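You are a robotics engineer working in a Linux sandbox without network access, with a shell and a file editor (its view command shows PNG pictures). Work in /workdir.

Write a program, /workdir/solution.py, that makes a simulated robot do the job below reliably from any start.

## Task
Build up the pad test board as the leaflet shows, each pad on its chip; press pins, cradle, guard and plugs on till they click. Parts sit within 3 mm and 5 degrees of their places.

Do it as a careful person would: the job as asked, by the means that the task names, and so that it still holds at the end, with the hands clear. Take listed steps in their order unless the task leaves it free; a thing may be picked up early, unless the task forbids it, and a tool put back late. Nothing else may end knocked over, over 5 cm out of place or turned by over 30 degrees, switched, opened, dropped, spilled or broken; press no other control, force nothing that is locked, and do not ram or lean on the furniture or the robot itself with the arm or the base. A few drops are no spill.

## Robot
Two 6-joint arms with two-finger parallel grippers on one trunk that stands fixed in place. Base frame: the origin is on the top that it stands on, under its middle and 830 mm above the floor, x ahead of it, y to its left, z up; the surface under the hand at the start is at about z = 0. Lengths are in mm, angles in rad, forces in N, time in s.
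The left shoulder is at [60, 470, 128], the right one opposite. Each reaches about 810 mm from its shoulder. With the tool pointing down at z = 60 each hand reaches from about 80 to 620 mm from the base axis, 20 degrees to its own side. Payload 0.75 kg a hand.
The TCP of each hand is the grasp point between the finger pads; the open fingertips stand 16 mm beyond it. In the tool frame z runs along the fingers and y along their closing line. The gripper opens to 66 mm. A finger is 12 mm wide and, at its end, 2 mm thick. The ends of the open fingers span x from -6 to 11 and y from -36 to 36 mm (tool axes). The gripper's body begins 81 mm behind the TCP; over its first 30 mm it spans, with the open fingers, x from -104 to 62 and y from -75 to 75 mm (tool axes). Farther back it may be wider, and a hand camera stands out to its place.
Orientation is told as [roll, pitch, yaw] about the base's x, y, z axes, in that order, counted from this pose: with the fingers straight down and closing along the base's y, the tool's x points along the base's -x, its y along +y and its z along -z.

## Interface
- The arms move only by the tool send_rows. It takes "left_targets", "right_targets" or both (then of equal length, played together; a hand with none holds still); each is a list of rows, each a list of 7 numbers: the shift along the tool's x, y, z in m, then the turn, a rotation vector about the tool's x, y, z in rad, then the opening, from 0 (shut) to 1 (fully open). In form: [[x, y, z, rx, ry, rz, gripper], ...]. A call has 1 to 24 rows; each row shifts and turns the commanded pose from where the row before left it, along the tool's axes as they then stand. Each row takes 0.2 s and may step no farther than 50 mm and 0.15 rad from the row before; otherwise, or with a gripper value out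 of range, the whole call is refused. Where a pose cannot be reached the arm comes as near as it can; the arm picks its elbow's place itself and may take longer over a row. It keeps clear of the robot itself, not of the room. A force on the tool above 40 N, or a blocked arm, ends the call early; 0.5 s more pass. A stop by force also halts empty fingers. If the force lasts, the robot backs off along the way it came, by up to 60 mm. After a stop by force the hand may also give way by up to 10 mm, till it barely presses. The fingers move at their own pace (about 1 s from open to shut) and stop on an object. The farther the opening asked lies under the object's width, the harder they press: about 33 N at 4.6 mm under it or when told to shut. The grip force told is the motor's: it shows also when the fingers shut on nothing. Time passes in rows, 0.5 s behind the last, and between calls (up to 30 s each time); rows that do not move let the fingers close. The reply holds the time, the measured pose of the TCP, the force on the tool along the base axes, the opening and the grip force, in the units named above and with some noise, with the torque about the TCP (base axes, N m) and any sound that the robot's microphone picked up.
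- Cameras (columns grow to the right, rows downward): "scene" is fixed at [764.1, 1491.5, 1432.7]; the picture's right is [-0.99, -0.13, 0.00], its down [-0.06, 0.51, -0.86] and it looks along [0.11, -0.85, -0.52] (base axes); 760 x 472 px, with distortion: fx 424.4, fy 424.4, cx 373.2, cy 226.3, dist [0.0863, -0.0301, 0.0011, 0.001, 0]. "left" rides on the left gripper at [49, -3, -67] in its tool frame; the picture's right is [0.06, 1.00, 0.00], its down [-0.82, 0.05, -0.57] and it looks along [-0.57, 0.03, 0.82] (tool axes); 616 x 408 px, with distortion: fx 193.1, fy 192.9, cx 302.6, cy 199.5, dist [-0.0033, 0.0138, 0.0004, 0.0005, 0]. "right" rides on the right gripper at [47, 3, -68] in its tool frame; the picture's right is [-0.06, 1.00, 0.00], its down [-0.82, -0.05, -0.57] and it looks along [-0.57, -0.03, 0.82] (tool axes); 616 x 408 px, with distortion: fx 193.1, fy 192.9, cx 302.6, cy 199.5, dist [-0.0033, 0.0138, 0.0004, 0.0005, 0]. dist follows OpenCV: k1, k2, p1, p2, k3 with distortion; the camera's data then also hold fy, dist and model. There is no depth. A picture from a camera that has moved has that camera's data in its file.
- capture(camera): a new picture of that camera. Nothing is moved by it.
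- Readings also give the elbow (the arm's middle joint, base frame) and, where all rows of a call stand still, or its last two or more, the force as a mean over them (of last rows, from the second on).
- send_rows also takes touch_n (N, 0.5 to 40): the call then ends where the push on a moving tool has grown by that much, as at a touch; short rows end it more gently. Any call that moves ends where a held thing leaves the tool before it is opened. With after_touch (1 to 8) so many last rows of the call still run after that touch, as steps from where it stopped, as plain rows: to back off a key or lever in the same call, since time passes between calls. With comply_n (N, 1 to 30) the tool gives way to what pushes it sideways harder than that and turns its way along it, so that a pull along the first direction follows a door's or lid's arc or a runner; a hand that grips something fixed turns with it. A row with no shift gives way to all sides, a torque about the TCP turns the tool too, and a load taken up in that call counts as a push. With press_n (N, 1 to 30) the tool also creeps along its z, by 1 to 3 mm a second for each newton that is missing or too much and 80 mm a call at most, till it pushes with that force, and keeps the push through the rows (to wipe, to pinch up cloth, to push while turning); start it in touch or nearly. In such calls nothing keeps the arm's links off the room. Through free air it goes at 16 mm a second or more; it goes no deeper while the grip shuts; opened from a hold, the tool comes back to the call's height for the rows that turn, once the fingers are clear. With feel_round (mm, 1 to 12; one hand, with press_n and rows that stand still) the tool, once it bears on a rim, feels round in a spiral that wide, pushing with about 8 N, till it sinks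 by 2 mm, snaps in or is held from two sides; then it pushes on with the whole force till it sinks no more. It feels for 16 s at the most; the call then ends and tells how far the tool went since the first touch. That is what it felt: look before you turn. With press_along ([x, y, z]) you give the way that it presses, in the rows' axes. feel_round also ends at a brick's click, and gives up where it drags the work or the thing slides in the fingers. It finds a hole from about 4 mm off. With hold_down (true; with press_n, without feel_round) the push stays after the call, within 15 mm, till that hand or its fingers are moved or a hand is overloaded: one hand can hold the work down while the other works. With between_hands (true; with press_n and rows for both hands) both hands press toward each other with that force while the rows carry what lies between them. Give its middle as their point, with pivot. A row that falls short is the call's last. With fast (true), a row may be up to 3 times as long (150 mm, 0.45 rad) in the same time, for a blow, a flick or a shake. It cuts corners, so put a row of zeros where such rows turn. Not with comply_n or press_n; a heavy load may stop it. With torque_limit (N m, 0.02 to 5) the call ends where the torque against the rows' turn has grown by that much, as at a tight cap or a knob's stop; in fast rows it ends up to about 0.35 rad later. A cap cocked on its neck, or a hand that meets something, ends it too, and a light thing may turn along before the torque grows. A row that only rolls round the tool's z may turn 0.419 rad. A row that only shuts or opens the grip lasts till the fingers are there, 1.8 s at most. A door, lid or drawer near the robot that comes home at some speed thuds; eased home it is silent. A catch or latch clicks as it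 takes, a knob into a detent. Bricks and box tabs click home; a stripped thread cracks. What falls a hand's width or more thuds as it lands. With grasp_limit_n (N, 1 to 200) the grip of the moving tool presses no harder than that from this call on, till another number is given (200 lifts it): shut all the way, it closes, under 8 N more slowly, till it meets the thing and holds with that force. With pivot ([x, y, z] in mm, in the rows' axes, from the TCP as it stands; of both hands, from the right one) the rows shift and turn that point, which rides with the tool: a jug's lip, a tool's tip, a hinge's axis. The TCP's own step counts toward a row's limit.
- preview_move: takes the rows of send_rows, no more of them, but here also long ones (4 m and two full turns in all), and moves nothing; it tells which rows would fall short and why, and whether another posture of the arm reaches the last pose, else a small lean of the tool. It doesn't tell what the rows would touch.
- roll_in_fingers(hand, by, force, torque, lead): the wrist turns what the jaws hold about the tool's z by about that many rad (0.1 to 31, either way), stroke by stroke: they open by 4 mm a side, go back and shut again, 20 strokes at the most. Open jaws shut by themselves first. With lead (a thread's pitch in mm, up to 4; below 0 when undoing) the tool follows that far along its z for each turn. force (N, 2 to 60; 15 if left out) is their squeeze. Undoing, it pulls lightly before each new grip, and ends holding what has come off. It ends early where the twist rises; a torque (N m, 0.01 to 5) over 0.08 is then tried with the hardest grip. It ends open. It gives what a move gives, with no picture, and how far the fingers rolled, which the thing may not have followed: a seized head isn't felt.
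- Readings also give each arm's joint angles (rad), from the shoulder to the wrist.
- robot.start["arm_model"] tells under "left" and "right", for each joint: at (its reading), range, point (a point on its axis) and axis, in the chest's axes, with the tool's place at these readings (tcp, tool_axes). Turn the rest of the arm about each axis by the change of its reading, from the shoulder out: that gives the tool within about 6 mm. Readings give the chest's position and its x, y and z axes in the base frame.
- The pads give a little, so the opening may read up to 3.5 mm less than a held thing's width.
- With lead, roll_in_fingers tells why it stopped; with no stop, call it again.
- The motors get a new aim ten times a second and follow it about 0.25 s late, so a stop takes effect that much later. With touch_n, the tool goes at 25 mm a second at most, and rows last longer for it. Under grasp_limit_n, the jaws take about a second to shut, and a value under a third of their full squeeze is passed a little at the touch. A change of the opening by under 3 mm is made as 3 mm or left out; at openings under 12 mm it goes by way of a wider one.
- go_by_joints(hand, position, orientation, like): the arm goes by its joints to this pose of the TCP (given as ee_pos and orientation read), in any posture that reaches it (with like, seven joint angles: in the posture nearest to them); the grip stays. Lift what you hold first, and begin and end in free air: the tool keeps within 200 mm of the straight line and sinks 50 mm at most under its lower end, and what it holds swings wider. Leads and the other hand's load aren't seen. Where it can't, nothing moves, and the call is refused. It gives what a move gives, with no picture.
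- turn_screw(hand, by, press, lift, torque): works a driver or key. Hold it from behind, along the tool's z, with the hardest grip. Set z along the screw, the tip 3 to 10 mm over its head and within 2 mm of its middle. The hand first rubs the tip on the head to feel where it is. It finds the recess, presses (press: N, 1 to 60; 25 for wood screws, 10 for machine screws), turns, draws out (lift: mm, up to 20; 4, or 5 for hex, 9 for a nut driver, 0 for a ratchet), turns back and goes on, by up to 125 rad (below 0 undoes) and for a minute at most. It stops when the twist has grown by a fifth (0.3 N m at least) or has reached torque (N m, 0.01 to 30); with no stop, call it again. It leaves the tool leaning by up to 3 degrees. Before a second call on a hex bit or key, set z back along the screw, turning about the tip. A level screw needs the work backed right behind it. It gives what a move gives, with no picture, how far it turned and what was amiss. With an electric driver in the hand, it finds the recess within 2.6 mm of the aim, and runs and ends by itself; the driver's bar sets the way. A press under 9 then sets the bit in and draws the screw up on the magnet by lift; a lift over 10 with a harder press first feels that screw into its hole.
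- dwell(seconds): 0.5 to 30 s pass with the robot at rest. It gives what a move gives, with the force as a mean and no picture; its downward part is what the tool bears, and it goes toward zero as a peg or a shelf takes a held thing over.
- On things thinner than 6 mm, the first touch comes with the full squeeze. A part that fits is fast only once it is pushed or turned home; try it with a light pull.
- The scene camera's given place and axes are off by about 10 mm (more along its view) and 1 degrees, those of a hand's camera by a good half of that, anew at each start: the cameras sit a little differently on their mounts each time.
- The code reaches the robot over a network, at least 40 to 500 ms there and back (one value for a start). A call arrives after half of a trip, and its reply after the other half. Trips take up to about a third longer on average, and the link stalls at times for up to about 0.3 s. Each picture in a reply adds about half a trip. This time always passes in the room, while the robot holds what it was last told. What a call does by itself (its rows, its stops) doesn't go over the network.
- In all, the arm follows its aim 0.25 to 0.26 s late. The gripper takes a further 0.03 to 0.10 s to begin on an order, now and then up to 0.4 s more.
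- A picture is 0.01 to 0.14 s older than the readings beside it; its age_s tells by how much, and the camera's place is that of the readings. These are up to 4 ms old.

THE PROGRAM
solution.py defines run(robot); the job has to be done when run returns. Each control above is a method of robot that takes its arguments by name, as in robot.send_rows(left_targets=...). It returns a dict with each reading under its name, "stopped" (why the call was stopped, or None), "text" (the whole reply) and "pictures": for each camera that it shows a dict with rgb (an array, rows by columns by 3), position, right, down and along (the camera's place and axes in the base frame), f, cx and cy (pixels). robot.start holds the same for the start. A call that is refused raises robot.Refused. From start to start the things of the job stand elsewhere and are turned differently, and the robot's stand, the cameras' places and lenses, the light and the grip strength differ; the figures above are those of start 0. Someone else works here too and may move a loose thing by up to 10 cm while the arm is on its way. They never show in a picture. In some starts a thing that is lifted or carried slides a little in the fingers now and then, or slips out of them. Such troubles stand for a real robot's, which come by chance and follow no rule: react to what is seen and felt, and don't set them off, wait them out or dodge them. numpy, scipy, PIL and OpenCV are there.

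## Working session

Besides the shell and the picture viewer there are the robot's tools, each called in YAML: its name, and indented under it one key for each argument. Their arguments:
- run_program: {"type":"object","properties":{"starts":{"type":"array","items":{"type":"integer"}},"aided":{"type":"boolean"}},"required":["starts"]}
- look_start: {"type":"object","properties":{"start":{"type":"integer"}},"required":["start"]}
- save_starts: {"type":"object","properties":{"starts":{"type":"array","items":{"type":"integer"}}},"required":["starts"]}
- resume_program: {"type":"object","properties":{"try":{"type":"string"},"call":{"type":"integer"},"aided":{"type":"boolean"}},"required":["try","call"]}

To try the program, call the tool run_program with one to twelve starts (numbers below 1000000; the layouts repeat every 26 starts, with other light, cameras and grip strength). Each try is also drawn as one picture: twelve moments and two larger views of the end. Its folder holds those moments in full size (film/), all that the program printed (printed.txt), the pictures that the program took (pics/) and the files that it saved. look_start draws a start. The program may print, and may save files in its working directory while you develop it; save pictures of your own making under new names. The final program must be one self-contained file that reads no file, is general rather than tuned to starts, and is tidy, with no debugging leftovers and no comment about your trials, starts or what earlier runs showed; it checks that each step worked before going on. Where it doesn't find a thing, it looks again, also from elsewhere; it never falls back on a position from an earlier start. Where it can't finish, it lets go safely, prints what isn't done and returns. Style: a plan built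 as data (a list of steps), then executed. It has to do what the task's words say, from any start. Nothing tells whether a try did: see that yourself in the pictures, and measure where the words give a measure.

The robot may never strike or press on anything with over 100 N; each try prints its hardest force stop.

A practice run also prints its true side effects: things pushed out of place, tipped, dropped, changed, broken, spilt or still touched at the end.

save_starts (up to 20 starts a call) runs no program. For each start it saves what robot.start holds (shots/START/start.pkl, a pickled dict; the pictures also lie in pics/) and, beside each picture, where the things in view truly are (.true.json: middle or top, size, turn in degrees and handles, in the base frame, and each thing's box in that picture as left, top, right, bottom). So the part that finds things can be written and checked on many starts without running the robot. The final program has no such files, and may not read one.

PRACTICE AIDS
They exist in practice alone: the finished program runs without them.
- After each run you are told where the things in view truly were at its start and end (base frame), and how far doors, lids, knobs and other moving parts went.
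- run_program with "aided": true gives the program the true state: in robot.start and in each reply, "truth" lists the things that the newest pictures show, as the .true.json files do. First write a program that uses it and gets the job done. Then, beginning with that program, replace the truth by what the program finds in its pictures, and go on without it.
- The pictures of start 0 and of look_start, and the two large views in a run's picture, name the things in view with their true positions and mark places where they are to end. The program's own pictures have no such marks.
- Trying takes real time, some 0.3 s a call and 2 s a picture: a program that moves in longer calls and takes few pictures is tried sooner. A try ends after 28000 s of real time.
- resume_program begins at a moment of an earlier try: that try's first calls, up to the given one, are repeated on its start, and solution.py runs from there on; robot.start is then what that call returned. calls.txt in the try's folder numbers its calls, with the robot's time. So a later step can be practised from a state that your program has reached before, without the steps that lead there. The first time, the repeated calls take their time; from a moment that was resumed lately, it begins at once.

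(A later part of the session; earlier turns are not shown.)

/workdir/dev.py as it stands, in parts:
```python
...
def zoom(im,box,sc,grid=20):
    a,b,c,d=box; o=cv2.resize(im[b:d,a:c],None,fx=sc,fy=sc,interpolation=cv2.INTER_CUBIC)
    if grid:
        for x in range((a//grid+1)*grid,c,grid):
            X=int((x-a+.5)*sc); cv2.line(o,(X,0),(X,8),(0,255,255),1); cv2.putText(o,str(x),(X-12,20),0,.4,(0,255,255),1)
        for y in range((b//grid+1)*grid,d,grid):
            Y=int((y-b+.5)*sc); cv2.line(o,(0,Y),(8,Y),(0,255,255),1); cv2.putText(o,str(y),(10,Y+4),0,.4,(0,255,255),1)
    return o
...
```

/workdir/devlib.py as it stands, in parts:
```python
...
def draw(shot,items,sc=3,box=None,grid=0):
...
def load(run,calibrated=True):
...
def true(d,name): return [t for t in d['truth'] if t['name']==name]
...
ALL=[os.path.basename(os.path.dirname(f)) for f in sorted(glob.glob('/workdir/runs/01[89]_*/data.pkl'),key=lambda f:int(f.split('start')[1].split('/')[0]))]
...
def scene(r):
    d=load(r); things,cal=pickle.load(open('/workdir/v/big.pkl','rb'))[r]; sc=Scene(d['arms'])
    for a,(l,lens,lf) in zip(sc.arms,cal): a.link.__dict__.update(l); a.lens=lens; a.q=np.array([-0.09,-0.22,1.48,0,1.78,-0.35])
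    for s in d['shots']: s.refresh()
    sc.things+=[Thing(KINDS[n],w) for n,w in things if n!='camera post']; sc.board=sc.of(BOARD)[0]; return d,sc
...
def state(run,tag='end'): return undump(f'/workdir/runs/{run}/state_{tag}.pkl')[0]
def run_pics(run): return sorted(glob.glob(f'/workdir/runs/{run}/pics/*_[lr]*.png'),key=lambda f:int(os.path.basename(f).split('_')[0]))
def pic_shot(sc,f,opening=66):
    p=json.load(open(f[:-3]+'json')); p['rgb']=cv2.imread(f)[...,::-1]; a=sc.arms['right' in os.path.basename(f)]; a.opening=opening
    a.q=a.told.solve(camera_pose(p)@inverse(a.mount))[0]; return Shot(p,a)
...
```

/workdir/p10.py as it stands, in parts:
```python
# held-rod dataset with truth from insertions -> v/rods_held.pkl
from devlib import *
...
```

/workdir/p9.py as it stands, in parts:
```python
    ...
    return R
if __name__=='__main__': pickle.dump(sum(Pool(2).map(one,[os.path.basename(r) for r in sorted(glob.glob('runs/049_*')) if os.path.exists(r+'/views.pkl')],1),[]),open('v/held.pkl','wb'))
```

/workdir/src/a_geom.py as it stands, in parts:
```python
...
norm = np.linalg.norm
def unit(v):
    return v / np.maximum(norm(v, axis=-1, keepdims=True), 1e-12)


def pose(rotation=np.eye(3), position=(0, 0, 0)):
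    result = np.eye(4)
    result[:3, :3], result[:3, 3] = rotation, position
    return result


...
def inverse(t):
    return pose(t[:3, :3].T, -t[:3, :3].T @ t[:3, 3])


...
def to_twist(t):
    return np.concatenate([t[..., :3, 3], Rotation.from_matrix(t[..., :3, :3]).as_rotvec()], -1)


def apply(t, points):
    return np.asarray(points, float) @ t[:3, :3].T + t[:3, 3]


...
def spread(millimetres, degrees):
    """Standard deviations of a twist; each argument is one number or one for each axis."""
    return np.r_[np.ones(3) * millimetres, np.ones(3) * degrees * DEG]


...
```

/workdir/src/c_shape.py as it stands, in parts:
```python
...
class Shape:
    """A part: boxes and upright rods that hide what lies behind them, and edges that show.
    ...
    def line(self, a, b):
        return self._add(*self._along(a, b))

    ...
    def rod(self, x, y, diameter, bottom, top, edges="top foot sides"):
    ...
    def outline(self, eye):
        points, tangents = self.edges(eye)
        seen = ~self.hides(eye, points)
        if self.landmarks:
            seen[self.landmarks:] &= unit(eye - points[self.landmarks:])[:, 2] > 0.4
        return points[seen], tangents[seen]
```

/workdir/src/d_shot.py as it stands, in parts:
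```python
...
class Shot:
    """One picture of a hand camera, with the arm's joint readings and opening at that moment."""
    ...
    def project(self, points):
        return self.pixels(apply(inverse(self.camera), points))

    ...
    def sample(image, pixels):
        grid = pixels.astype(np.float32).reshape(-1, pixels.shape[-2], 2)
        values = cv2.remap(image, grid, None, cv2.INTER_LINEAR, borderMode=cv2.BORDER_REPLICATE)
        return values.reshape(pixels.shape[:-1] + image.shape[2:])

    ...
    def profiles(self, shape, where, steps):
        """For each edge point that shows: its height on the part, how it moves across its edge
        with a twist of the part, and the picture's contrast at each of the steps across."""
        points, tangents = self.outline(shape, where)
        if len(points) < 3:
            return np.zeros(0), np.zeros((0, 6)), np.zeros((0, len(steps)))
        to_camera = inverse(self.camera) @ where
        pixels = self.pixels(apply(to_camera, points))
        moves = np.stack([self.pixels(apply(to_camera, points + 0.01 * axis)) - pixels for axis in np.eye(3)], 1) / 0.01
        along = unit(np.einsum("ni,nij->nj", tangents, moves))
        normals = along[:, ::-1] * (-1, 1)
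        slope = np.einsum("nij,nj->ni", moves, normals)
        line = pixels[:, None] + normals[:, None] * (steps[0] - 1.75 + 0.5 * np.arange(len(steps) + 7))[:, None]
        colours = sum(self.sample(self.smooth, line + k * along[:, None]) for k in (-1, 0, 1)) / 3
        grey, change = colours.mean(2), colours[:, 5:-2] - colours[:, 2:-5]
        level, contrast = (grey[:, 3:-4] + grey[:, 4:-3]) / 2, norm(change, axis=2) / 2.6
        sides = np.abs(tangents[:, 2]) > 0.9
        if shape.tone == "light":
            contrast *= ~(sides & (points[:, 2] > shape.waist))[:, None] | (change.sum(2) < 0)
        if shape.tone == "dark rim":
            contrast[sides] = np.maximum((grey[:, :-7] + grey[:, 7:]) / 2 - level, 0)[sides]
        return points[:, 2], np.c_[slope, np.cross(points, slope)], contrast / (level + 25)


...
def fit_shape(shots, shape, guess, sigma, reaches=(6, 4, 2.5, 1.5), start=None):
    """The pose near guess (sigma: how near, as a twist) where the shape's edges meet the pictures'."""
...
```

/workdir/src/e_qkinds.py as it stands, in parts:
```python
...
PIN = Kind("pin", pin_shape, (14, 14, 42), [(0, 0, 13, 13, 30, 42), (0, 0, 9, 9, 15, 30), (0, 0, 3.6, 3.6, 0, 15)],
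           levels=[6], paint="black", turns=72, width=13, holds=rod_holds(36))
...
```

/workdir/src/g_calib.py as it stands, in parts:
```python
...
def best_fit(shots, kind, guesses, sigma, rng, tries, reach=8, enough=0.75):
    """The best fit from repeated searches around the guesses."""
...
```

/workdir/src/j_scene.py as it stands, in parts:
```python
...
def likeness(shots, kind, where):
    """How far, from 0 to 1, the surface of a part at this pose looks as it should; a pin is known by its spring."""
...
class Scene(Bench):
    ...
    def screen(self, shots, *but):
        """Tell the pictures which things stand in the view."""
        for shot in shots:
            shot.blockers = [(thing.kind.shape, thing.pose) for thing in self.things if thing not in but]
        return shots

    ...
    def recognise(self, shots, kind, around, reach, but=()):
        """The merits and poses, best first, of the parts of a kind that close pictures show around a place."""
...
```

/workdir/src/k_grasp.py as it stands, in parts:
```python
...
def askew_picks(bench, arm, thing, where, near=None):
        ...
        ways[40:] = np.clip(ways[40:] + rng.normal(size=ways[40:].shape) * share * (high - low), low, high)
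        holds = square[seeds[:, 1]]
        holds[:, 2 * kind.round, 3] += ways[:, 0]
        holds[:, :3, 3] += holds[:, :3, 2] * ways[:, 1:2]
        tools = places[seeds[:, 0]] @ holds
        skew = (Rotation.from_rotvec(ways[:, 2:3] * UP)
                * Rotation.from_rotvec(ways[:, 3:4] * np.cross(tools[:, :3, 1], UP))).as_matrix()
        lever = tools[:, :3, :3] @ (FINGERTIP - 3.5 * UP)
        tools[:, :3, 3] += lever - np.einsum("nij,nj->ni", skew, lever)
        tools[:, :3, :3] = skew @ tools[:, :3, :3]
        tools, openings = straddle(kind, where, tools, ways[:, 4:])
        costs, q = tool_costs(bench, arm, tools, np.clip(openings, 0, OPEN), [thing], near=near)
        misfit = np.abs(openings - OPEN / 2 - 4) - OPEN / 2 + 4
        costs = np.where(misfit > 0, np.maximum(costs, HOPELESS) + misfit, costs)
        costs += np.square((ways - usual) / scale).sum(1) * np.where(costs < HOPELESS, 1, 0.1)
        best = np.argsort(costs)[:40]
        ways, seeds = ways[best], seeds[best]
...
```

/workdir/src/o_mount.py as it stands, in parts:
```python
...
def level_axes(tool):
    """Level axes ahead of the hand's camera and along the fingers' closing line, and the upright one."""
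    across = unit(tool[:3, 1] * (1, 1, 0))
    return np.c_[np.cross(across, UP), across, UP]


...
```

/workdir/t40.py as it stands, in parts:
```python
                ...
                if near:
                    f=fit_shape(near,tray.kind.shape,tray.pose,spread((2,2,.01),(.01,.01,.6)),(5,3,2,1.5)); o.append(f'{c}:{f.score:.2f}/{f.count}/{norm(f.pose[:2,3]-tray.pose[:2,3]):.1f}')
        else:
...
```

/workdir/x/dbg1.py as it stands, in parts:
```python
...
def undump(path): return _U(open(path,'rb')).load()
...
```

View /workdir/v/a.png

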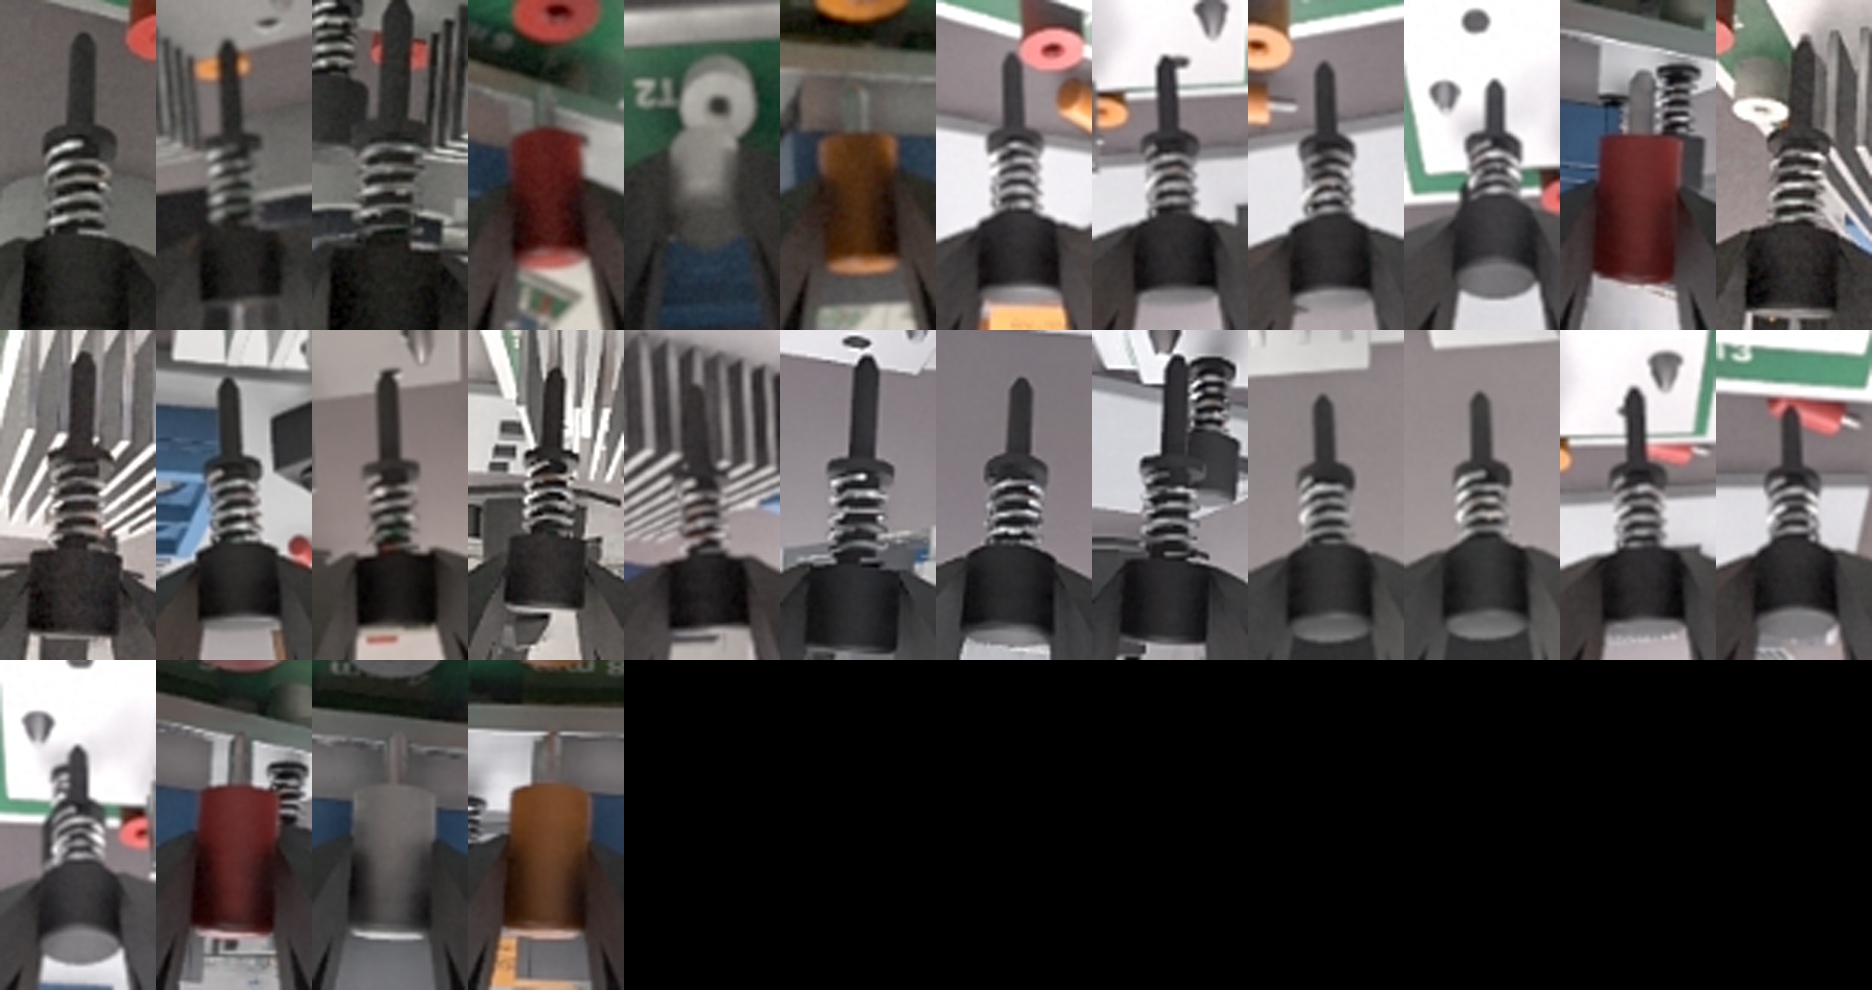

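```bash
cd /workdir; cat src/c_shape.py
```

```text
# ---------------------------------------------------------------- shapes

class Shape:
    """A part: boxes and upright rods that hide what lies behind them, and edges that show.

    tone tells how the sides of its rods show: "light" against all around them, or as a "dark rim".
    What lies below the waist has to fit as well as what lies above it. The first of its edge points, as many as
    landmarks tells, stay plain from any side."""

    def __init__(self, pitch, tone=None, waist=0):
        self.pitch, self.tone, self.waist, self.landmarks = pitch, tone, waist, 0 if waist else None
        self.boxes, self.rods, self.sides = np.zeros((0, 2, 3)), np.zeros((0, 5)), []
        self.points, self.tangents = np.zeros((0, 3)), np.zeros((0, 3))

    def _add(self, points, tangents):
        self.points = np.vstack([self.points, points])
        self.tangents = np.vstack([self.tangents, tangents])
        return self

    def _along(self, a, b):
        a, b = np.array(a, float), np.array(b, float)
        count = max(1, int(norm(b - a) / self.pitch))
        share = (np.arange(count)[:, None] + 0.7) / (count + 0.4)
        return a + share * (b - a), np.tile(unit(b - a), (count, 1))

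    def line(self, a, b):
        return self._add(*self._along(a, b))

    def frame(self, x, y, length, width, z):
        corners = [(x + i * length / 2, y + j * width / 2, z)
                   for i, j in ((-1, -1), (1, -1), (1, 1), (-1, 1))]
        for k in range(4):
            self.line(corners[k - 1], corners[k])
        return self

    def ring(self, x, y, diameter, z):
        count = max(10, int(np.pi * diameter / self.pitch))
        angle = np.arange(count) * 2 * np.pi / count
        radial = np.c_[np.cos(angle), np.sin(angle), 0 * angle]
        return self._add(radial * diameter / 2 + (x, y, z), np.cross(UP, radial))

    def box(self, x, y, length, width, bottom, top, edges="top foot corners"):
        solid = [(x - length / 2, y - width / 2, bottom), (x + length / 2, y + width / 2, top)]
        self.boxes = np.vstack([self.boxes, [solid]])
        if "top" in edges:
            self.frame(x, y, length, width, top)
        if "foot" in edges:
            self.frame(x, y, length, width, bottom)
        if "corners" in edges:
            for i in (x - length / 2, x + length / 2):
                for j in (y - width / 2, y + width / 2):
                    self.line((i, j, bottom), (i, j, top))
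        return self

    def rod(self, x, y, diameter, bottom, top, edges="top foot sides"):
        self.rods = np.vstack([self.rods, (x, y, diameter / 2, bottom, top)])
        if "top" in edges:
            self.ring(x, y, diameter, top)
        if "foot" in edges:
            self.ring(x, y, diameter, bottom)
        if "sides" in edges:
            self.sides.append((self._along((x, y, bottom), (x, y, top))[0], diameter / 2))
        return self

    def joined(self, other, offset):
        """This shape with another one, shifted by offset, as part of it."""
        whole = copy.copy(self)
        whole.boxes = np.vstack([self.boxes, other.boxes + offset])
        whole.rods = np.vstack([self.rods, other.rods + np.r_[offset[:2], 0, offset[2], offset[2]]])
        return whole._add(other.points[:other.landmarks] + offset, other.tangents[:other.landmarks])

    def hides(self, eye, points, slack=0.25):
        """Which of the points lie behind a solid, seen from eye (both in the part's frame)."""
        rays = points - eye
        rays = np.where(np.abs(rays) < 1e-9, 1e-9, rays)[:, None]
        low = (self.boxes[:, 0] + slack - eye) / rays
        high = (self.boxes[:, 1] - slack - eye) / rays
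        enter, leave = np.minimum(low, high).max(2), np.maximum(low, high).min(2)
        hidden = ((enter < leave) & (enter < 1) & (leave > 0)).any(1)
        offset = eye[:2] - self.rods[:, :2]
        a, b = (rays[..., :2] ** 2).sum(2), (rays[..., :2] * offset).sum(2)
        square = b * b - a * ((offset ** 2).sum(1) - (self.rods[:, 2] - slack) ** 2)
        root = np.sqrt(np.maximum(square, 0))
        low = (self.rods[:, 3] + slack - eye[2]) / rays[..., 2]
        high = (self.rods[:, 4] - slack - eye[2]) / rays[..., 2]
        enter = np.maximum((-b - root) / a, np.minimum(low, high))
        leave = np.minimum((-b + root) / a, np.maximum(low, high))
        return hidden | ((square > 0) & (enter < leave) & (enter < 1) & (leave > 0)).any(1)

    def edges(self, eye):
        """All edge points and their directions, with the rods' outlines as seen from eye."""
        points, tangents = [self.points], [self.tangents]
        for axis, radius in self.sides:
            toward = (eye - axis[0]) * (1, 1, 0)
            cosine = min(radius / max(norm(toward), 1e-6), 1.0)
            toward = unit(toward)
            for sign in (-1, 1):
                radial = cosine * toward + sign * np.sqrt(1 - cosine ** 2) * np.cross(UP, toward)
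                points.append(axis + radius * radial)
                tangents.append(np.tile(sign * UP, (len(axis), 1)))
        return np.vstack(points), np.vstack(tangents)

    def outline(self, eye):
        points, tangents = self.edges(eye)
        seen = ~self.hides(eye, points)
        if self.landmarks:
            seen[self.landmarks:] &= unit(eye - points[self.landmarks:])[:, 2] > 0.4
        return points[seen], tangents[seen]
```

```bash
cd /workdir; cat > t41.py <<'EOF'
from devlib import *
from multiprocessing import Pool
cv2.setNumThreads(1)
D=undump('v/rods_held.pkl')
def tipped(shape,d,cone,nose,top):
    for side in(-1,1): shape.line((0,side*nose/2,0),(0,side*d/2,cone))
    return shape.rod(0,0,d,cone,top,'sides')
def pin(p):
    s=tipped(Shape(.55),p['d'],p['cone'],p['nose'],15).rod(0,0,p['dc'],p['c0'],p['c1'],'foot sides')
    s.pitch=1; return s.rod(0,0,p['dh'],p['h0'],p['h1']).rod(0,0,7,17,30,'')
def plug(p):
    s=tipped(Shape(.8),p['d'],p['cone'],p['nose'],10); return s.rod(0,0,p['dh'],p['h0'],p['h1'])
P={'pin':(pin,dict(d=3.5,cone=2.5,nose=.8,dc=10,c0=15,c1=17,dh=13,h0=30,h1=42)),'plug':(plug,dict(d=3.6,cone=2.5,nose=1,dh=12.2,h0=10,h1=32))}
class K: pass
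def fit(d,shape,start=None,rng=None):
    for s in d['shots']: s.blockers=[]
    sig=spread((2.5,.12,2.5),(.2,4,.01))
    if start is not None: return fit_shape(d['shots'],shape,d['prior'],2*sig,(2,1.5),start)
    k=K(); k.shape=k.sketch=shape
    return best_fit(d['shots'],k,[d['prior']],sig,rng or np.random.default_rng(0),3,12,.9)
def report(DD,shape):
    E=[]
    for d in DD:
        f=fit(d,shape); d['start']=f.pose; A=level_axes(d['tool']).T@d['tool'][:3,:3]
        e=A@(f.pose[:3,3]-d['tip']); E.append(np.r_[e[:2],(A@(d['prior'][:3,3]-d['tip']))[:2]])
        print(d['run'],d['call'],f'{f.score:.2f}',f.count,'err',e[:2],'prior err',E[-1][2:],'twist',(to_twist(inverse(d['prior'])@f.pose)/spread(1,1))[:5])
    E=np.array(E); print('mean',np.median(E,0),'rms',np.sqrt((E**2).mean(0)))
def tune(name):
    make,p=P[name]; DD=[d for d in D if name in d['kind'].name]
    for d in DD: d['start']=fit(d,make(p)).pose
    sc=lambda p:np.mean([fit(d,make(p),d['start']).score for d in DD])
    for step in(.4,.25,.15):
        for k in p:
            if k in('h1',): continue
            v=[(sc({**p,k:p[k]+e}),p[k]+e) for e in(-step,0,step)]; p[k]=round(max(v)[1],2)
        for d in DD: d['start']=fit(d,make(p)).pose
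    return p
if __name__=='__main__':
    for name,p in zip(P,Pool(2).map(tune,list(P))):
        print(name,p); report([d for d in D if name in d['kind'].name],P[name][0](p))
EOF
time python t41.py
```

```text
pin {'d': 3.35, 'cone': 1.7, 'nose': 1.6, 'dc': 9.45, 'c0': 15.4, 'c1': 16.5, 'dh': 12.6, 'h0': 30.4, 'h1': 42}
049_start2 590 0.82 234 err [2.62 0.18] prior err [-1.64  0.17] twist [ 4.26  0.02 -0.92 -0.18 -0.61]
049_start2 699 0.86 222 err [ 3.54 -0.37] prior err [ 2.75 -0.27] twist [ 0.78 -0.11 -0.33 -0.08 -0.42]
049_start2 891 0.81 208 err [-0.02  0.32] prior err [-0.21  0.59] twist [ 0.18 -0.27  0.18 -0.25 -1.59]
049_start20 625 0.88 216 err [-0.7   0.04] prior err [0.1  0.01] twist [-0.79  0.04  0.57 -0.01 -3.41]
049_start20 689 0.86 216 err [ 0.3 -0.6] prior err [-0.15 -0.28] twist [ 0.45 -0.32 -0.08 -0.25 -2.44]
049_start20 806 0.87 220 err [2.82 0.  ] prior err [0.13 0.09] twist [ 2.69 -0.09  0.08 -0.12 -3.94]
049_start20 950 0.43 206 err [ 2.46 -3.62] prior err [ 1.64 -3.42] twist [ 0.82 -0.2   0.49 -0.12 -2.01]
049_start23 583 0.82 222 err [-1.28  0.19] prior err [-0.94  0.06] twist [-0.34  0.13  0.48 -0.01 -3.9 ]
049_start23 641 0.85 254 err [ 0.35 -0.15] prior err [-0.3   0.07] twist [ 0.67 -0.22 -1.98 -0.3  -0.31]
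049_start23 704 0.89 226 err [1.39 0.06] prior err [-0.54  0.4 ] twist [ 1.94 -0.35 -1.27 -0.27 -1.9 ]
049_start5 608 0.91 220 err [0.01 0.41] prior err [ 0.24 -0.01] twist [-0.23  0.42 -0.48  0.39 -1.17]
049_start5 712 0.86 252 err [ 0.94 -0.99] prior err [-3.07 -1.16] twist [ 4.02  0.16 -3.4   0.07 -4.77]
049_start9 551 0.75 230 err [ 3.78 -0.3 ] prior err [0.89 0.32] twist [ 2.89 -0.61 -0.85 -0.46  1.66]
049_start9 615 0.85 214 err [0.18 0.08] prior err [-0.14 -0.03] twist [ 0.32  0.11  0.22  0.11 -2.25]
049_start9 717 0.90 222 err [-1.22  0.46] prior err [-1.26  0.41] twist [ 0.04  0.06 -0.03  0.04 -0.68]
049_start9 790 0.84 232 err [ 0.8  -0.04] prior err [-0.61  0.04] twist [ 1.42 -0.08 -0.69 -0.1  -1.63]
050_start0 760 0.88 214 err [ 1.68 -0.7 ] prior err [ 0.28 -0.45] twist [ 1.39 -0.25  1.15 -0.25 -7.21]
050_start0 983 0.89 214 err [ 1.04 -0.39] prior err [ 0.15 -0.25] twist [ 0.9  -0.14  1.25 -0.18 -7.61]
050_start20 668 0.87 218 err [ 0.84 -0.61] prior err [ 0.72 -0.3 ] twist [ 0.11 -0.31  0.45 -0.27 -2.53]
050_start20 748 0.86 206 err [ 2.33 -0.24] prior err [0.1  0.02] twist [ 2.23 -0.28  1.4  -0.23 -7.47]
050_start20 907 0.83 204 err [ 3.46 -0.57] prior err [-0.87 -0.39] twist [ 4.33 -0.18  0.3  -0.09 -8.  ]
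mean [ 0.94 -0.15 -0.14  0.01] rms [1.92 0.89 1.15 0.83]
plug {'d': 3.75, 'cone': 1.85, 'nose': 1.55, 'dh': 12.85, 'h0': 10, 'h1': 32}
049_start2 1197 0.66 166 err [ 5.51 -0.42] prior err [ 0.83 -0.41] twist [ 4.68  0.   -1.67  0.04 -2.97]
049_start2 1772 0.77 76 err [1.38 0.28] prior err [0.17 0.29] twist [ 1.14  0.03 -9.32  0.    8.63]
049_start2 1892 0.71 178 err [7.65 0.79] prior err [-0.81  0.46] twist [ 8.44  0.34 -2.15  0.23  2.16]
049_start20 1394 0.83 168 err [ 0.92 -0.07] prior err [ 0.17 -0.13] twist [ 0.75  0.06 -0.17 -0.08  5.67]
050_start20 1916 0.89 182 err [1.93 0.93] prior err [0.42 0.79] twist [ 1.49  0.15 -1.05  0.03  4.23]
050_start20 2172 0.83 178 err [-2.89  0.08] prior err [0.82 0.11] twist [-3.72 -0.04  0.6  -0.09  3.28]
050_start20 2273 0.76 184 err [ 0.86 -0.02] prior err [-1.22 -0.1 ] twist [ 2.09  0.09 -1.45 -0.13  4.73]
mean [1.38 0.08 0.17 0.11] rms [3.86 0.5  0.73 0.4 ]
real	0m22.665s
user	0m36.290s
sys	0m0.250s
```

```bash
cd /workdir; cat > t42.py <<'EOF'
import t41
from t41 import *
def profiles(self, shape, where, steps):
    points, tangents = self.outline(shape, where)
    if len(points) < 3: return np.zeros(0), np.zeros((0, 6)), np.zeros((0, len(steps)))
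    to_camera = inverse(self.camera) @ where
    pixels = self.pixels(apply(to_camera, points))
    moves = np.stack([self.pixels(apply(to_camera, points + 0.01 * axis)) - pixels for axis in np.eye(3)], 1) / 0.01
    along = unit(np.einsum("ni,nij->nj", tangents, moves))
    normals = along[:, ::-1] * (-1, 1)
    slope = np.einsum("nij,nj->ni", moves, normals)
    line = pixels[:, None] + normals[:, None] * (steps[0] - 1.75 + 0.5 * np.arange(len(steps) + 7))[:, None]
    colours = sum(self.sample(self.smooth, line + k * along[:, None]) for k in (-1, 0, 1)) / 3
    grey, change = colours.mean(2), colours[:, 5:-2] - colours[:, 2:-5]
    level, contrast = grey.mean(1,keepdims=True), norm(change, axis=2) / 2.6
    return points[:, 2], np.c_[slope, np.cross(points, slope)], contrast / (level + 25)
Shot.profiles=profiles
if __name__=='__main__':
    for name,p in zip(P,Pool(2).map(tune,list(P))):
        print(name,p); report([d for d in D if name in d['kind'].name],P[name][0](p))
EOF
time python t42.py
```

```text
pin {'d': 3.65, 'cone': 1.7, 'nose': 1.6, 'dc': 9.6, 'c0': 15.55, 'c1': 16.75, 'dh': 13, 'h0': 30.25, 'h1': 42}
049_start2 590 0.79 236 err [1.63 0.12] prior err [-1.64  0.17] twist [ 3.27 -0.04 -0.78 -0.17  0.02]
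049_start2 699 0.85 234 err [ 1.62 -0.37] prior err [ 2.75 -0.27] twist [-1.14 -0.1  -0.16 -0.12  0.17]
049_start2 891 0.87 216 err [-0.75  0.24] prior err [-0.21  0.59] twist [-0.55 -0.35  0.31 -0.26 -2.09]
049_start20 625 0.90 222 err [-2.04  0.15] prior err [0.1  0.01] twist [-2.13  0.15  0.7   0.1  -1.86]
049_start20 689 0.89 226 err [-1.29 -0.55] prior err [-0.15 -0.28] twist [-1.15 -0.27  0.22 -0.34 -1.21]
049_start20 806 0.89 226 err [1.51 0.13] prior err [0.13 0.09] twist [ 1.38  0.03  0.3  -0.02 -2.81]
049_start20 950 0.41 218 err [ 1.31 -3.79] prior err [ 1.64 -3.42] twist [-0.34 -0.36  0.6  -0.27  0.04]
049_start23 583 0.80 230 err [-2.29  0.16] prior err [-0.94  0.06] twist [-1.35  0.1   0.42  0.04 -2.44]
049_start23 641 0.83 260 err [-0.83 -0.21] prior err [-0.3   0.07] twist [-0.52 -0.27 -1.78 -0.32 -0.24]
049_start23 704 0.91 238 err [-0.37  0.23] prior err [-0.54  0.4 ] twist [ 0.18 -0.17 -0.97 -0.18 -1.01]
049_start5 608 0.92 226 err [-2.02  0.27] prior err [ 0.24 -0.01] twist [-2.26  0.28 -0.13  0.32 -1.42]
049_start5 712 0.87 260 err [-1.24 -1.01] prior err [-3.07 -1.16] twist [ 1.84  0.15 -3.25  0.09 -4.5 ]
049_start9 551 0.74 234 err [ 1.83 -0.15] prior err [0.89 0.32] twist [ 0.94 -0.46 -0.42 -0.34  1.25]
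049_start9 615 0.87 232 err [-0.74  0.09] prior err [-0.14 -0.03] twist [-0.6   0.11  0.29  0.15 -2.04]
049_start9 717 0.91 226 err [-2.23  0.48] prior err [-1.26  0.41] twist [-0.97  0.07  0.19  0.09  0.3 ]
049_start9 790 0.86 236 err [-0.85 -0.06] prior err [-0.61  0.04] twist [-0.23 -0.1  -0.47 -0.16 -1.68]
050_start0 760 0.91 224 err [ 0.87 -0.67] prior err [ 0.28 -0.45] twist [ 0.57 -0.22  0.84 -0.33 -5.27]
050_start0 983 0.89 222 err [ 0.25 -0.34] prior err [ 0.15 -0.25] twist [ 0.1  -0.09  0.89 -0.17 -5.54]
050_start20 668 0.89 226 err [-0.63 -0.55] prior err [ 0.72 -0.3 ] twist [-1.36 -0.24  0.71 -0.31 -1.42]
050_start20 748 0.89 218 err [ 0.94 -0.17] prior err [0.1  0.02] twist [ 0.84 -0.2   1.5  -0.21 -5.85]
050_start20 907 0.82 216 err [ 2.03 -0.44] prior err [-0.87 -0.39] twist [ 2.89 -0.06  0.43 -0.06 -6.27]
mean [-0.63 -0.15 -0.14  0.01] rms [1.43 0.91 1.15 0.83]
plug {'d': 3.85, 'cone': 1.85, 'nose': 1.4, 'dh': 13.0, 'h0': 10.4, 'h1': 32}
049_start2 1197 0.74 166 err [ 2.11 -0.16] prior err [ 0.83 -0.41] twist [ 1.27  0.25 -0.91  0.17 -1.1 ]
049_start2 1772 0.76 80 err [1.46 0.26] prior err [0.17 0.29] twist [ 1.22  0.02 -9.53  0.02  8.47]
049_start2 1892 0.73 170 err [-3.2   0.49] prior err [-0.81  0.46] twist [-2.39  0.03  0.68  0.04 -1.46]
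049_start20 1394 0.85 156 err [ 0.8  -0.06] prior err [ 0.17 -0.13] twist [ 0.63  0.08  0.19 -0.05 -1.39]
050_start20 1916 0.90 180 err [-0.52  0.87] prior err [0.42 0.79] twist [-0.96  0.09 -0.67  0.03  3.88]
050_start20 2172 0.86 174 err [0.04 0.13] prior err [0.82 0.11] twist [-0.78  0.01 -0.08 -0.03 -1.15]
050_start20 2273 0.80 182 err [-0.98  0.01] prior err [-1.22 -0.1 ] twist [ 0.25  0.12 -1.08 -0.06  4.36]
mean [0.04 0.13 0.17 0.11] rms [1.63 0.4  0.73 0.4 ]
real	0m22.174s
user	0m35.183s
sys	0m0.274s
```

```bash
cd /workdir; cat > t43.py <<'EOF'
from devlib import *
run='050_start0'; sc=state(run,'10'); P=np.array([707,-261,14.]); F=run_pics(run); L=[]
for i,f in enumerate(F):
    p=json.load(open(f[:-3]+'json')); v=P-p['position']
    if norm(v)<330 and unit(v)@p['along']>.9 and -unit(v)[2]>.45 and int(os.path.basename(f).split('_')[0])>1000: L.append(i)
pairs=[(a,b) for a,b in zip(L,L[1:]) if b==a+1 and norm(np.subtract(*[json.load(open(F[k][:-3]+'json'))['position'] for k in(a,b)]))<60][:8]
T=[]
for a,b in pairs:
    S=[pic_shot(sc,F[a]),pic_shot(sc,F[b])]; sc.screen(S)
    found=sc.recognise(S,PIN,P,10); m,w=found[0]; f=fit_shape(S,PIN.shape,w,spread(.01,.01),(1.5,)); pts=apply(w,PIN.skin)
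    print(a,'dist',norm(P-S[0].camera[:3,3]).round(),'merit',round(m,2),'score',round(f.score,2),f.count,'like',likeness(S,PIN,w).round(2),'afloat',(pts[:,2]-sc.level(pts)).min().round(1),'tilt',int(np.degrees(np.arccos(w[2,2]))),apply(w,PIN.middle))
    s=S[0]; c=s.project(P).astype(int); box=(c[0]-35,c[1]-35,c[0]+35,c[1]+35)
    T.append(np.vstack([zoom(s.rgb,box,3.4,0),draw(s,[(PIN.shape,w)],3.4,box)]))
cv2.imwrite('v/a.png',np.hstack(T)[...,::-1])
EOF
python t43.py
```

```text
241 dist 249.0 merit 0.12 score 0.61 102 like 0.28 afloat -13.1 tilt 83 [ 708.32 -264.4     0.56]
314 dist 142.0 merit 0.16 score 0.36 153 like 0.43 afloat 0.2 tilt 82 [ 725.12 -253.87    5.61]
322 dist 136.0 merit 0.15 score 0.35 148 like 0.47 afloat -6.4 tilt 88 [ 716.14 -266.77    8.13]
382 dist 215.0 merit 0.16 score 0.27 94 like 0.58 afloat 1.8 tilt 82 [ 713.11 -264.04   15.18]
436 dist 242.0 merit 0.15 score 0.25 133 like 0.61 afloat 5.3 tilt 164 [ 687.99 -272.     35.92]
```

View /workdir/v/a.png

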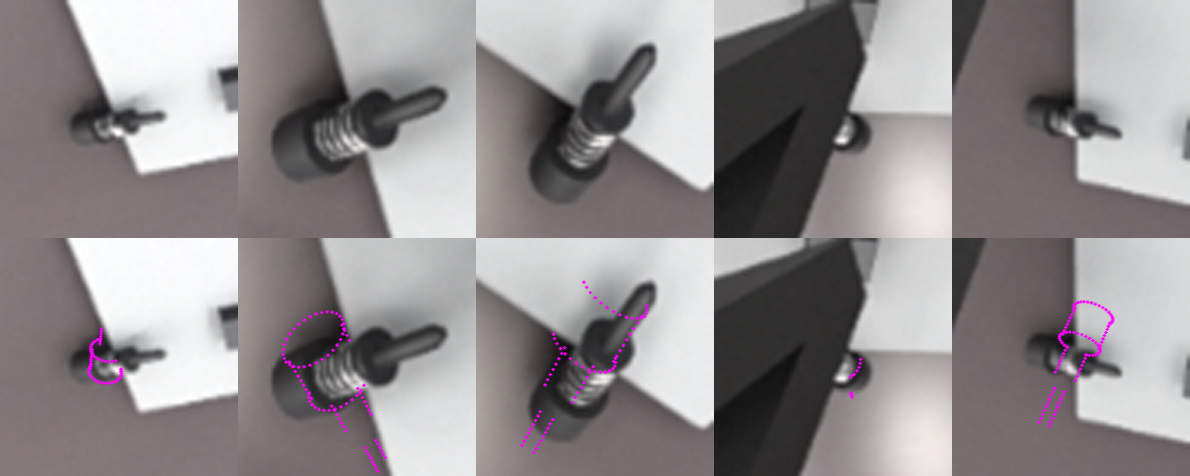

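```bash
cd /workdir; cat p8.py; cat t35.py | head -40; cat p3.py | head -30; python - <<'EOF'
from devlib import *
d,sc=scene(ALL[0]); import collections
print(collections.Counter(s.tag for s in d['shots'])); print([ (s.tag,s.at) for s in d['shots'] if s.at is not None][:6]); print(true(d,'push pin')[:1], len(true(d,'push pin')),len(true(d,'sensor plug')))
EOF
```

```text
# dataset of rod candidates (comb shots of full runs + close views of the 018/019 data)
from devlib import *
from multiprocessing import Pool
import re
cv2.setNumThreads(1)
def stock_shots(run,sc):
    txt=open(f'runs/{run}/printed.txt').read(); a=int(re.search(r'== \[2\].* call (\d+)',txt)[1]); m=re.search(r'== \[3\].* call (\d+)',txt); b=int(m[1]) if m else 9999
    caps=[int(l.split()[0]) for l in open(f'runs/{run}/calls.txt') if l.split()[-1]=='capture']
    P=[f for f in run_pics(run) if int(os.path.basename(f).split('_')[0])>0]; assert len(P)==len(caps),(len(P),len(caps))
    return [pic_shot(sc,f) for c,f in zip(caps,P) if a<c<=b]
def layout(n): return [r for r in ALL if int(r.split('start')[1])%26==n%26][0]
ZS=np.arange(-8,50,.6); XS=np.arange(-16,16.1,.8)
def strip(s,w):
    ax=w[:3,2]; c=apply(w,(0,0,20)); side=unit(np.cross(ax,s.camera[:3,3]-c)); X=apply(w,np.outer(ZS,UP))[:,None]+XS[None,:,None]*side
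    px=s.project(X); return s.sample(s.smooth,px).astype(np.uint8),s.shows(px),norm(s.camera[:3,3]-c),abs(unit(s.camera[:3,3]-c)@ax)
def cands(sc,S,kind,point,reach,T,off,src):
    out=[]; R=reach+max(kind.size)/2+8
    plan=PlanView(sc.screen(S),point[:2]-R,point[:2]+R,1+max(kind.size)/120,sc)
    G=[g for _,g in plan.suggest(kind,sc.things,10,9,15)]+[w for w in sc.rack_places(kind) if norm(w[:2,3]-point[:2])<R]
    for g in G:
        f=sc.fit_part(S,kind,g); c=apply(f.pose,kind.middle); t=min(T,key=lambda t:norm(c-off(c)-t['centre']))
        out.append(dict(src=src,kind=kind.name,merit=sc.merit(S,kind,f),paint=paint_seen(S,kind,f.pose),score=f.score,count=f.count,pose=f.pose,err=c-off(c)-t['centre'],t=t,strips=[strip(s,f.pose) for s in S]))
    return out
def comb_run(run):
    n=int(run.split('start')[1]); sc=state(run,'3' if os.path.exists(f'runs/{run}/state_3.pkl') else 'end'); truth=load(layout(n))['truth']
    S=stock_shots(run,sc); sc.calibrate(S,(3,)); out=[]
    big=[t for t in sc.things if t.kind.holds and not t.kind.round]; TC=np.array([t['centre'] for t in truth])
    E=np.array([t.centre-TC[norm(TC-t.centre,axis=1).argmin()] for t in big]); Cs=np.array([t.centre for t in big])
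    def off(c): w=1/(norm(Cs-c,axis=1)+40)**3*(norm(E,axis=1)<12); return w@E/w.sum()
    sc.things=[t for t in sc.things if not t.kind.round]
    plans=[PlanView(S,g.centre[:2]-270,g.centre[:2]+270,2,sc) for g in sc.of(SINK_TRAY,FAN_TRAY,BOARD)]
    for kind,name in((PIN,'push pin'),(WHITE_PLUG,'sensor plug')):
        hints=distinct([e for p in plans for e in p.suggest(kind,sc.things,16,20)],[kind.middle],20,16 if kind is PIN else 8)+[(0,w) for w in sc.rack_places(kind)]
        T=[t for t in truth if t['name']==name]
        print(run,kind.name,'hint rank of truth',[(next((i for i,(_,w) in enumerate(hints) if norm(apply(w,kind.middle)-t['centre'])<22),None),t['tilt'] if 'tilt' in t else 0) for t in T],flush=True)
        for _,w in hints:
            p=apply(w,kind.middle); out+=cands(sc,best_shots(S,p),kind,p,6,T,off,(run,'comb'))
    return out
def close_run(r):
    d,sc=scene(r); out=[]; A=d['shots']
    for name,kind in(('push pin',PIN),('sensor plug',WHITE_PLUG)):
        for i,s in enumerate(A):
            if s.tag==name:
                S=[s]+([A[i+1]] if i+1<len(A) and A[i+1].tag==name+' 2' else []); out+=cands(sc,S,kind,s.at,30,true(d,name),lambda c:0,(r,'close',i))
    return out
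def one(r): return comb_run(r) if r.startswith('04') else close_run(r)
if __name__=='__main__':
    R=[os.path.basename(r) for r in sorted(glob.glob('runs/049_*'))]+ALL
    pickle.dump(sum(Pool(2).map(one,R,1),[]),open('v/rods.pkl','wb'))
from t34 import *
from scipy.optimize import minimize
P=[c for c in D if c['kind']=='pin']
ref={}
for c in P:
    k=(int(c['src'][0].split('start')[1])%26,tuple(c['t']['centre'])); c['key']=k
    if c['near']<7 and abs(c['dtilt'])<20 and (k not in ref or c['merit']>ref[k]['merit']): ref[k]=c
for c in P:
    r=ref.get(c['key']); c['y']=None
    if c['t'].get('tilt',0)<20: c['y']=0 if c['near']>15 else None; continue
    if r is None: continue
    ang=np.degrees(np.arccos(np.clip(unit(r['pose'][:2,2])@unit(c['pose'][:2,2]),-1,1)))
    if ang<14 and c['near']<12 and c['score']>.45: c['y']=1
    elif ang>35 or c['near']>16: c['y']=0
L=[c for c in P if c['y'] is not None and c['score']>.3 and abs(c['pose'][2,2])<.9]
def zone(z0,z1,x0,x1): return ((ZS>=z0)&(ZS<=z1))[:,None]&((abs(XS)>=x0)&(abs(XS)<=x1))[None]
def feats(c):
    F=[];W=[]
    for im,m,d,cosv in c['strips']:
        w=m[zone(0,42,0,6)].mean()**4*(1-cosv**2)/d**2
        g=np.log(im.mean(2)+8); sat=(im.max(2)-im.min(2).astype(float))/(im.max(2)+8.)
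        sp,hd,tp=zone(18.5,28.5,0,2.5),zone(32.5,39.5,0,4.2),zone(3,13,0,.9)
        dz=np.abs(np.gradient(g,axis=0))
        F.append(dict(bright=g[sp].mean()-g[hd].mean(),brtip=g[sp].mean()-g[tp].mean(),sstd=np.log(g[sp].std()+.02),hstd=np.log(g[hd].std()+.02),tstd=np.log(g[tp].std()+.02),
          sdz=np.log(dz[sp].mean()+.005),hdz=np.log(dz[hd].mean()+.005),dark=g[hd].mean(),tdark=g[tp].mean(),sat=sat[hd].mean(),
          rim=g[sp].mean()-g[zone(18.5,28.5,3.1,4.1)].mean(),collar=g[sp].mean()-g[zone(15,17,0,4)].mean(),
          smax=np.percentile(g[sp],85)-np.percentile(g[hd],85),tmax=np.percentile(g[sp],85)-np.percentile(g[tp],85)))
        W.append(w+1e-12)
    W=np.array(W)/sum(W); return {k:sum(w*f[k] for w,f in zip(W,F)) for k in F[0]}|dict(score=c['score'],paint=float(np.clip(c['paint'],-1,1)))
Fe=[feats(c) for c in L]; y=np.array([c['y'] for c in L]); print(len(y),y.sum())
def fit(keys):
    X=np.array([[f[k] for k in keys] for f in Fe]); mu,sd=X.mean(0),X.std(0); Z=np.c_[(X-mu)/sd,np.ones(len(X))]
    r=minimize(lambda w:np.logaddexp(0,-(2*y-1)*(Z@w)).sum()+.2*(w[:-1]**2).sum(),np.zeros(Z.shape[1])); s=Z@r.x
    return r.fun,dict(zip(keys,(r.x[:-1]/sd).round(2))),round(r.x[-1]-(r.x[:-1]*mu/sd).sum(),2),int(((s>0)&(y==0)).sum()),int(((s<0)&(y==1)).sum()),s
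if __name__=='__main__':
    print(fit(['score','paint'])[:5]); keys=['score']
    for _ in range(6):
        R=sorted([(fit(keys+[k])[:5],k) for k in Fe[0] if k not in keys],key=lambda r:r[0][0]); print([(k,round(r[0])) for r,k in R[:5]]); print('  ',R[0][0]); keys.append(R[0][1])
from devlib import *
from multiprocessing import Pool
cv2.setNumThreads(1)
import time
TN={'heat sink':[SINK],'fan cradle':[CRADLE],'fan guard':[GUARD],'cooling fan':[FAN],'push pin':[PIN],'gap pad':[BLUE_PAD,PINK_PAD,YELLOW_PAD],'sensor plug':[RED_PLUG,WHITE_PLUG,ORANGE_PLUG]}
def one(r):
    d,sc=scene(r); t0=time.time(); out=[]; A=d['shots']
    sc.things+=[Thing(FOOT,shift(*a.link.stand[:2,3],0)) for a in sc.arms]; base=list(sc.things)
    for name,kinds in TN.items():
      found=[]
      for i,s in enumerate(A):
        if s.tag!=name: continue
        S=[s]+([A[i+1]] if i+1<len(A) and A[i+1].tag==name+' 2' else []); sc.screen(S)
        t=[t for t in true(d,name) if norm(t['centre']-s.at)<1][0]
        for k in kinds:
            if 'pad' in name and k.size[2]!=t['size'][2]: continue
            if 'plug' in name and k is not WHITE_PLUG and paint_seen(S,k,shift(*s.at)@shift(z=-21))<.1 and i%3: continue
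            res=[]
            for m,w in sc.recognise(S,k,s.at,70):
                f=Fit(w,m,0,0); g=w; c=apply(f.pose,k.middle)
                res.append(dict(m=m,paint=paint_seen(S,k,f.pose),score=f.score,count=f.count,pose=f.pose,guess=g,err=c-s.at,anyerr=min(norm(c-u['centre']) for u in true(d,name)),tilt=np.arccos(np.clip(f.pose[2,2],-1,1))/DEG))
            out.append(dict(run=r,name=name,kind=k.name,i=i,n=len(S),t=t,res=res))
            good=[x for x in res if norm(x['err'])<14]
            if good and 'plug' not in name and 'pin' not in name: found.append(Thing(k,max(good,key=lambda x:x['m'])['pose']))
      sc.things+=found
    print(r,f'{time.time()-t0:.0f}s',end=' ',flush=True)
    return out
if __name__=='__main__': pickle.dump(sum(Pool(2).map(one,ALL,1),[]),open('v/close.pkl','wb'))
Counter({'survey': 20, 'board': 16, 'push pin': 4, 'push pin 2': 4, 'sensor plug': 3, 'sensor plug 2': 3, 'gap pad': 3, 'fingers': 2, 'cooling fan': 2, 'cooling fan 2': 2, 'gap pad 2': 2, 'fan guard': 1, 'fan guard 2': 1, 'fan board': 1, 'fan board 2': 1, 'fan cradle': 1, 'fan cradle 2': 1, 'heat sink': 1, 'heat sink 2': 1, 'heat sink board': 1, 'heat sink board 2': 1})
[('cooling fan', array([ 45., 150.,  18.])), ('cooling fan 2', array([ 45., 150.,  18.])), ('sensor plug', array([119., 200.,  14.])), ('sensor plug 2', array([119., 200.,  14.])), ('fan guard', array([165., 245.,  16.])), ('fan guard 2', array([165., 245.,  16.]))]
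[{'name': 'push pin', 'centre': [702.0, -262.0, 14.0], 'size': [14.0, 14.0, 42.0], 'yaw': -96.0, 'tilt': 114, 'foot_top_z': [-3.0, 32.0]}] 4 3
```

```bash
cd /workdir; python - <<'EOF'
from devlib import *
for r in ALL:
    d=pickle.load(open(f'runs/{r}/data.pkl','rb')); T=[t for t in d['truth'] if 'size' in t]
    f=lambda n:' '.join(f"{t.get('tilt',0)}/{t['centre'][2]:.0f}" for t in T if t['name']==n)
    print(r.split('start')[1].rjust(2),f('push pin').ljust(34),'|',f('sensor plug').ljust(26),'|',' '.join(f"{t['name'][:7]} {t['tilt']}" for t in T if t.get('tilt',0)>2 and t['name'] not in('push pin','sensor plug')))
EOF
```

```text
 0 114/14 83/14 112/14 0/32           | 90/14 90/14 90/14          | 
 1 82/14 83/6 82/6 82/6               | 90/14 90/14 99/9           | 
 2 83/6 83/6 75/12 83/14              | 90/14 90/14 90/7           | fan gua 10
 4 83/14 82/6 82/6 83/14              | 90/14 90/7 90/14           | fan gua 9
 5 105/12 76/13 82/14 82/6            | 127/14 90/14 90/14         | fan gua 10
 7 83/6 82/14 83/6 95/8               | 90/14 90/14 90/6           | cooling 18 cooling 19 fan gua 13
 8 82/6 83/14 83/14 96/9              | 90/14 90/14 90/6           | fan cra 7
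 9 83/6 83/14 83/14 95/9              | 90/14 90/6 90/6            | 
10 95/8 82/6 83/14 95/8               | 90/14 90/14 90/14          | cooling 16 fan gua 9
11 83/14 96/9 0/32 83/14              | 90/14 90/6 90/14           | fan cra 8 fan gua 9
12 82/6 108/13 82/6 83/6              | 90/6 90/14 90/14           | cooling 13 fan gua 7
13 72/12 83/14 105/12 83/6            | 90/14 90/14 90/14          | 
14 82/14 82/14 82/6 82/14             | 90/14 90/14 90/7           | 
15 112/14 82/6 83/14 83/14            | 90/14 90/7 90/14           | 
17 83/6 82/14 82/14 113/14            | 90/6 90/14 90/14           | fan gua 7
19 83/6 82/14 82/14 82/6              | 99/9 90/14 90/14           | fan cra 8
20 82/14 72/12 77/13 83/6             | 90/7 90/6 90/6             | 
21 82/14 82/14 0/32 82/14             | 90/6 90/14 90/14           | fan cra 7 fan gua 8
23 82/14 83/6 82/14 82/6              | 90/14 90/7 90/14           | 
24 82/14 82/14 82/14 82/14            | 90/6 180/16 90/14          | 
25 64/10 112/14 83/14 83/14           | 90/6 90/6 90/14            | 
32 95/8 83/14 91/7 83/6               | 90/14 90/6 99/9            | cooling 16 cooling 17
42 83/14 0/32 83/14 83/14             | 90/6 90/14 90/14           | 
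```

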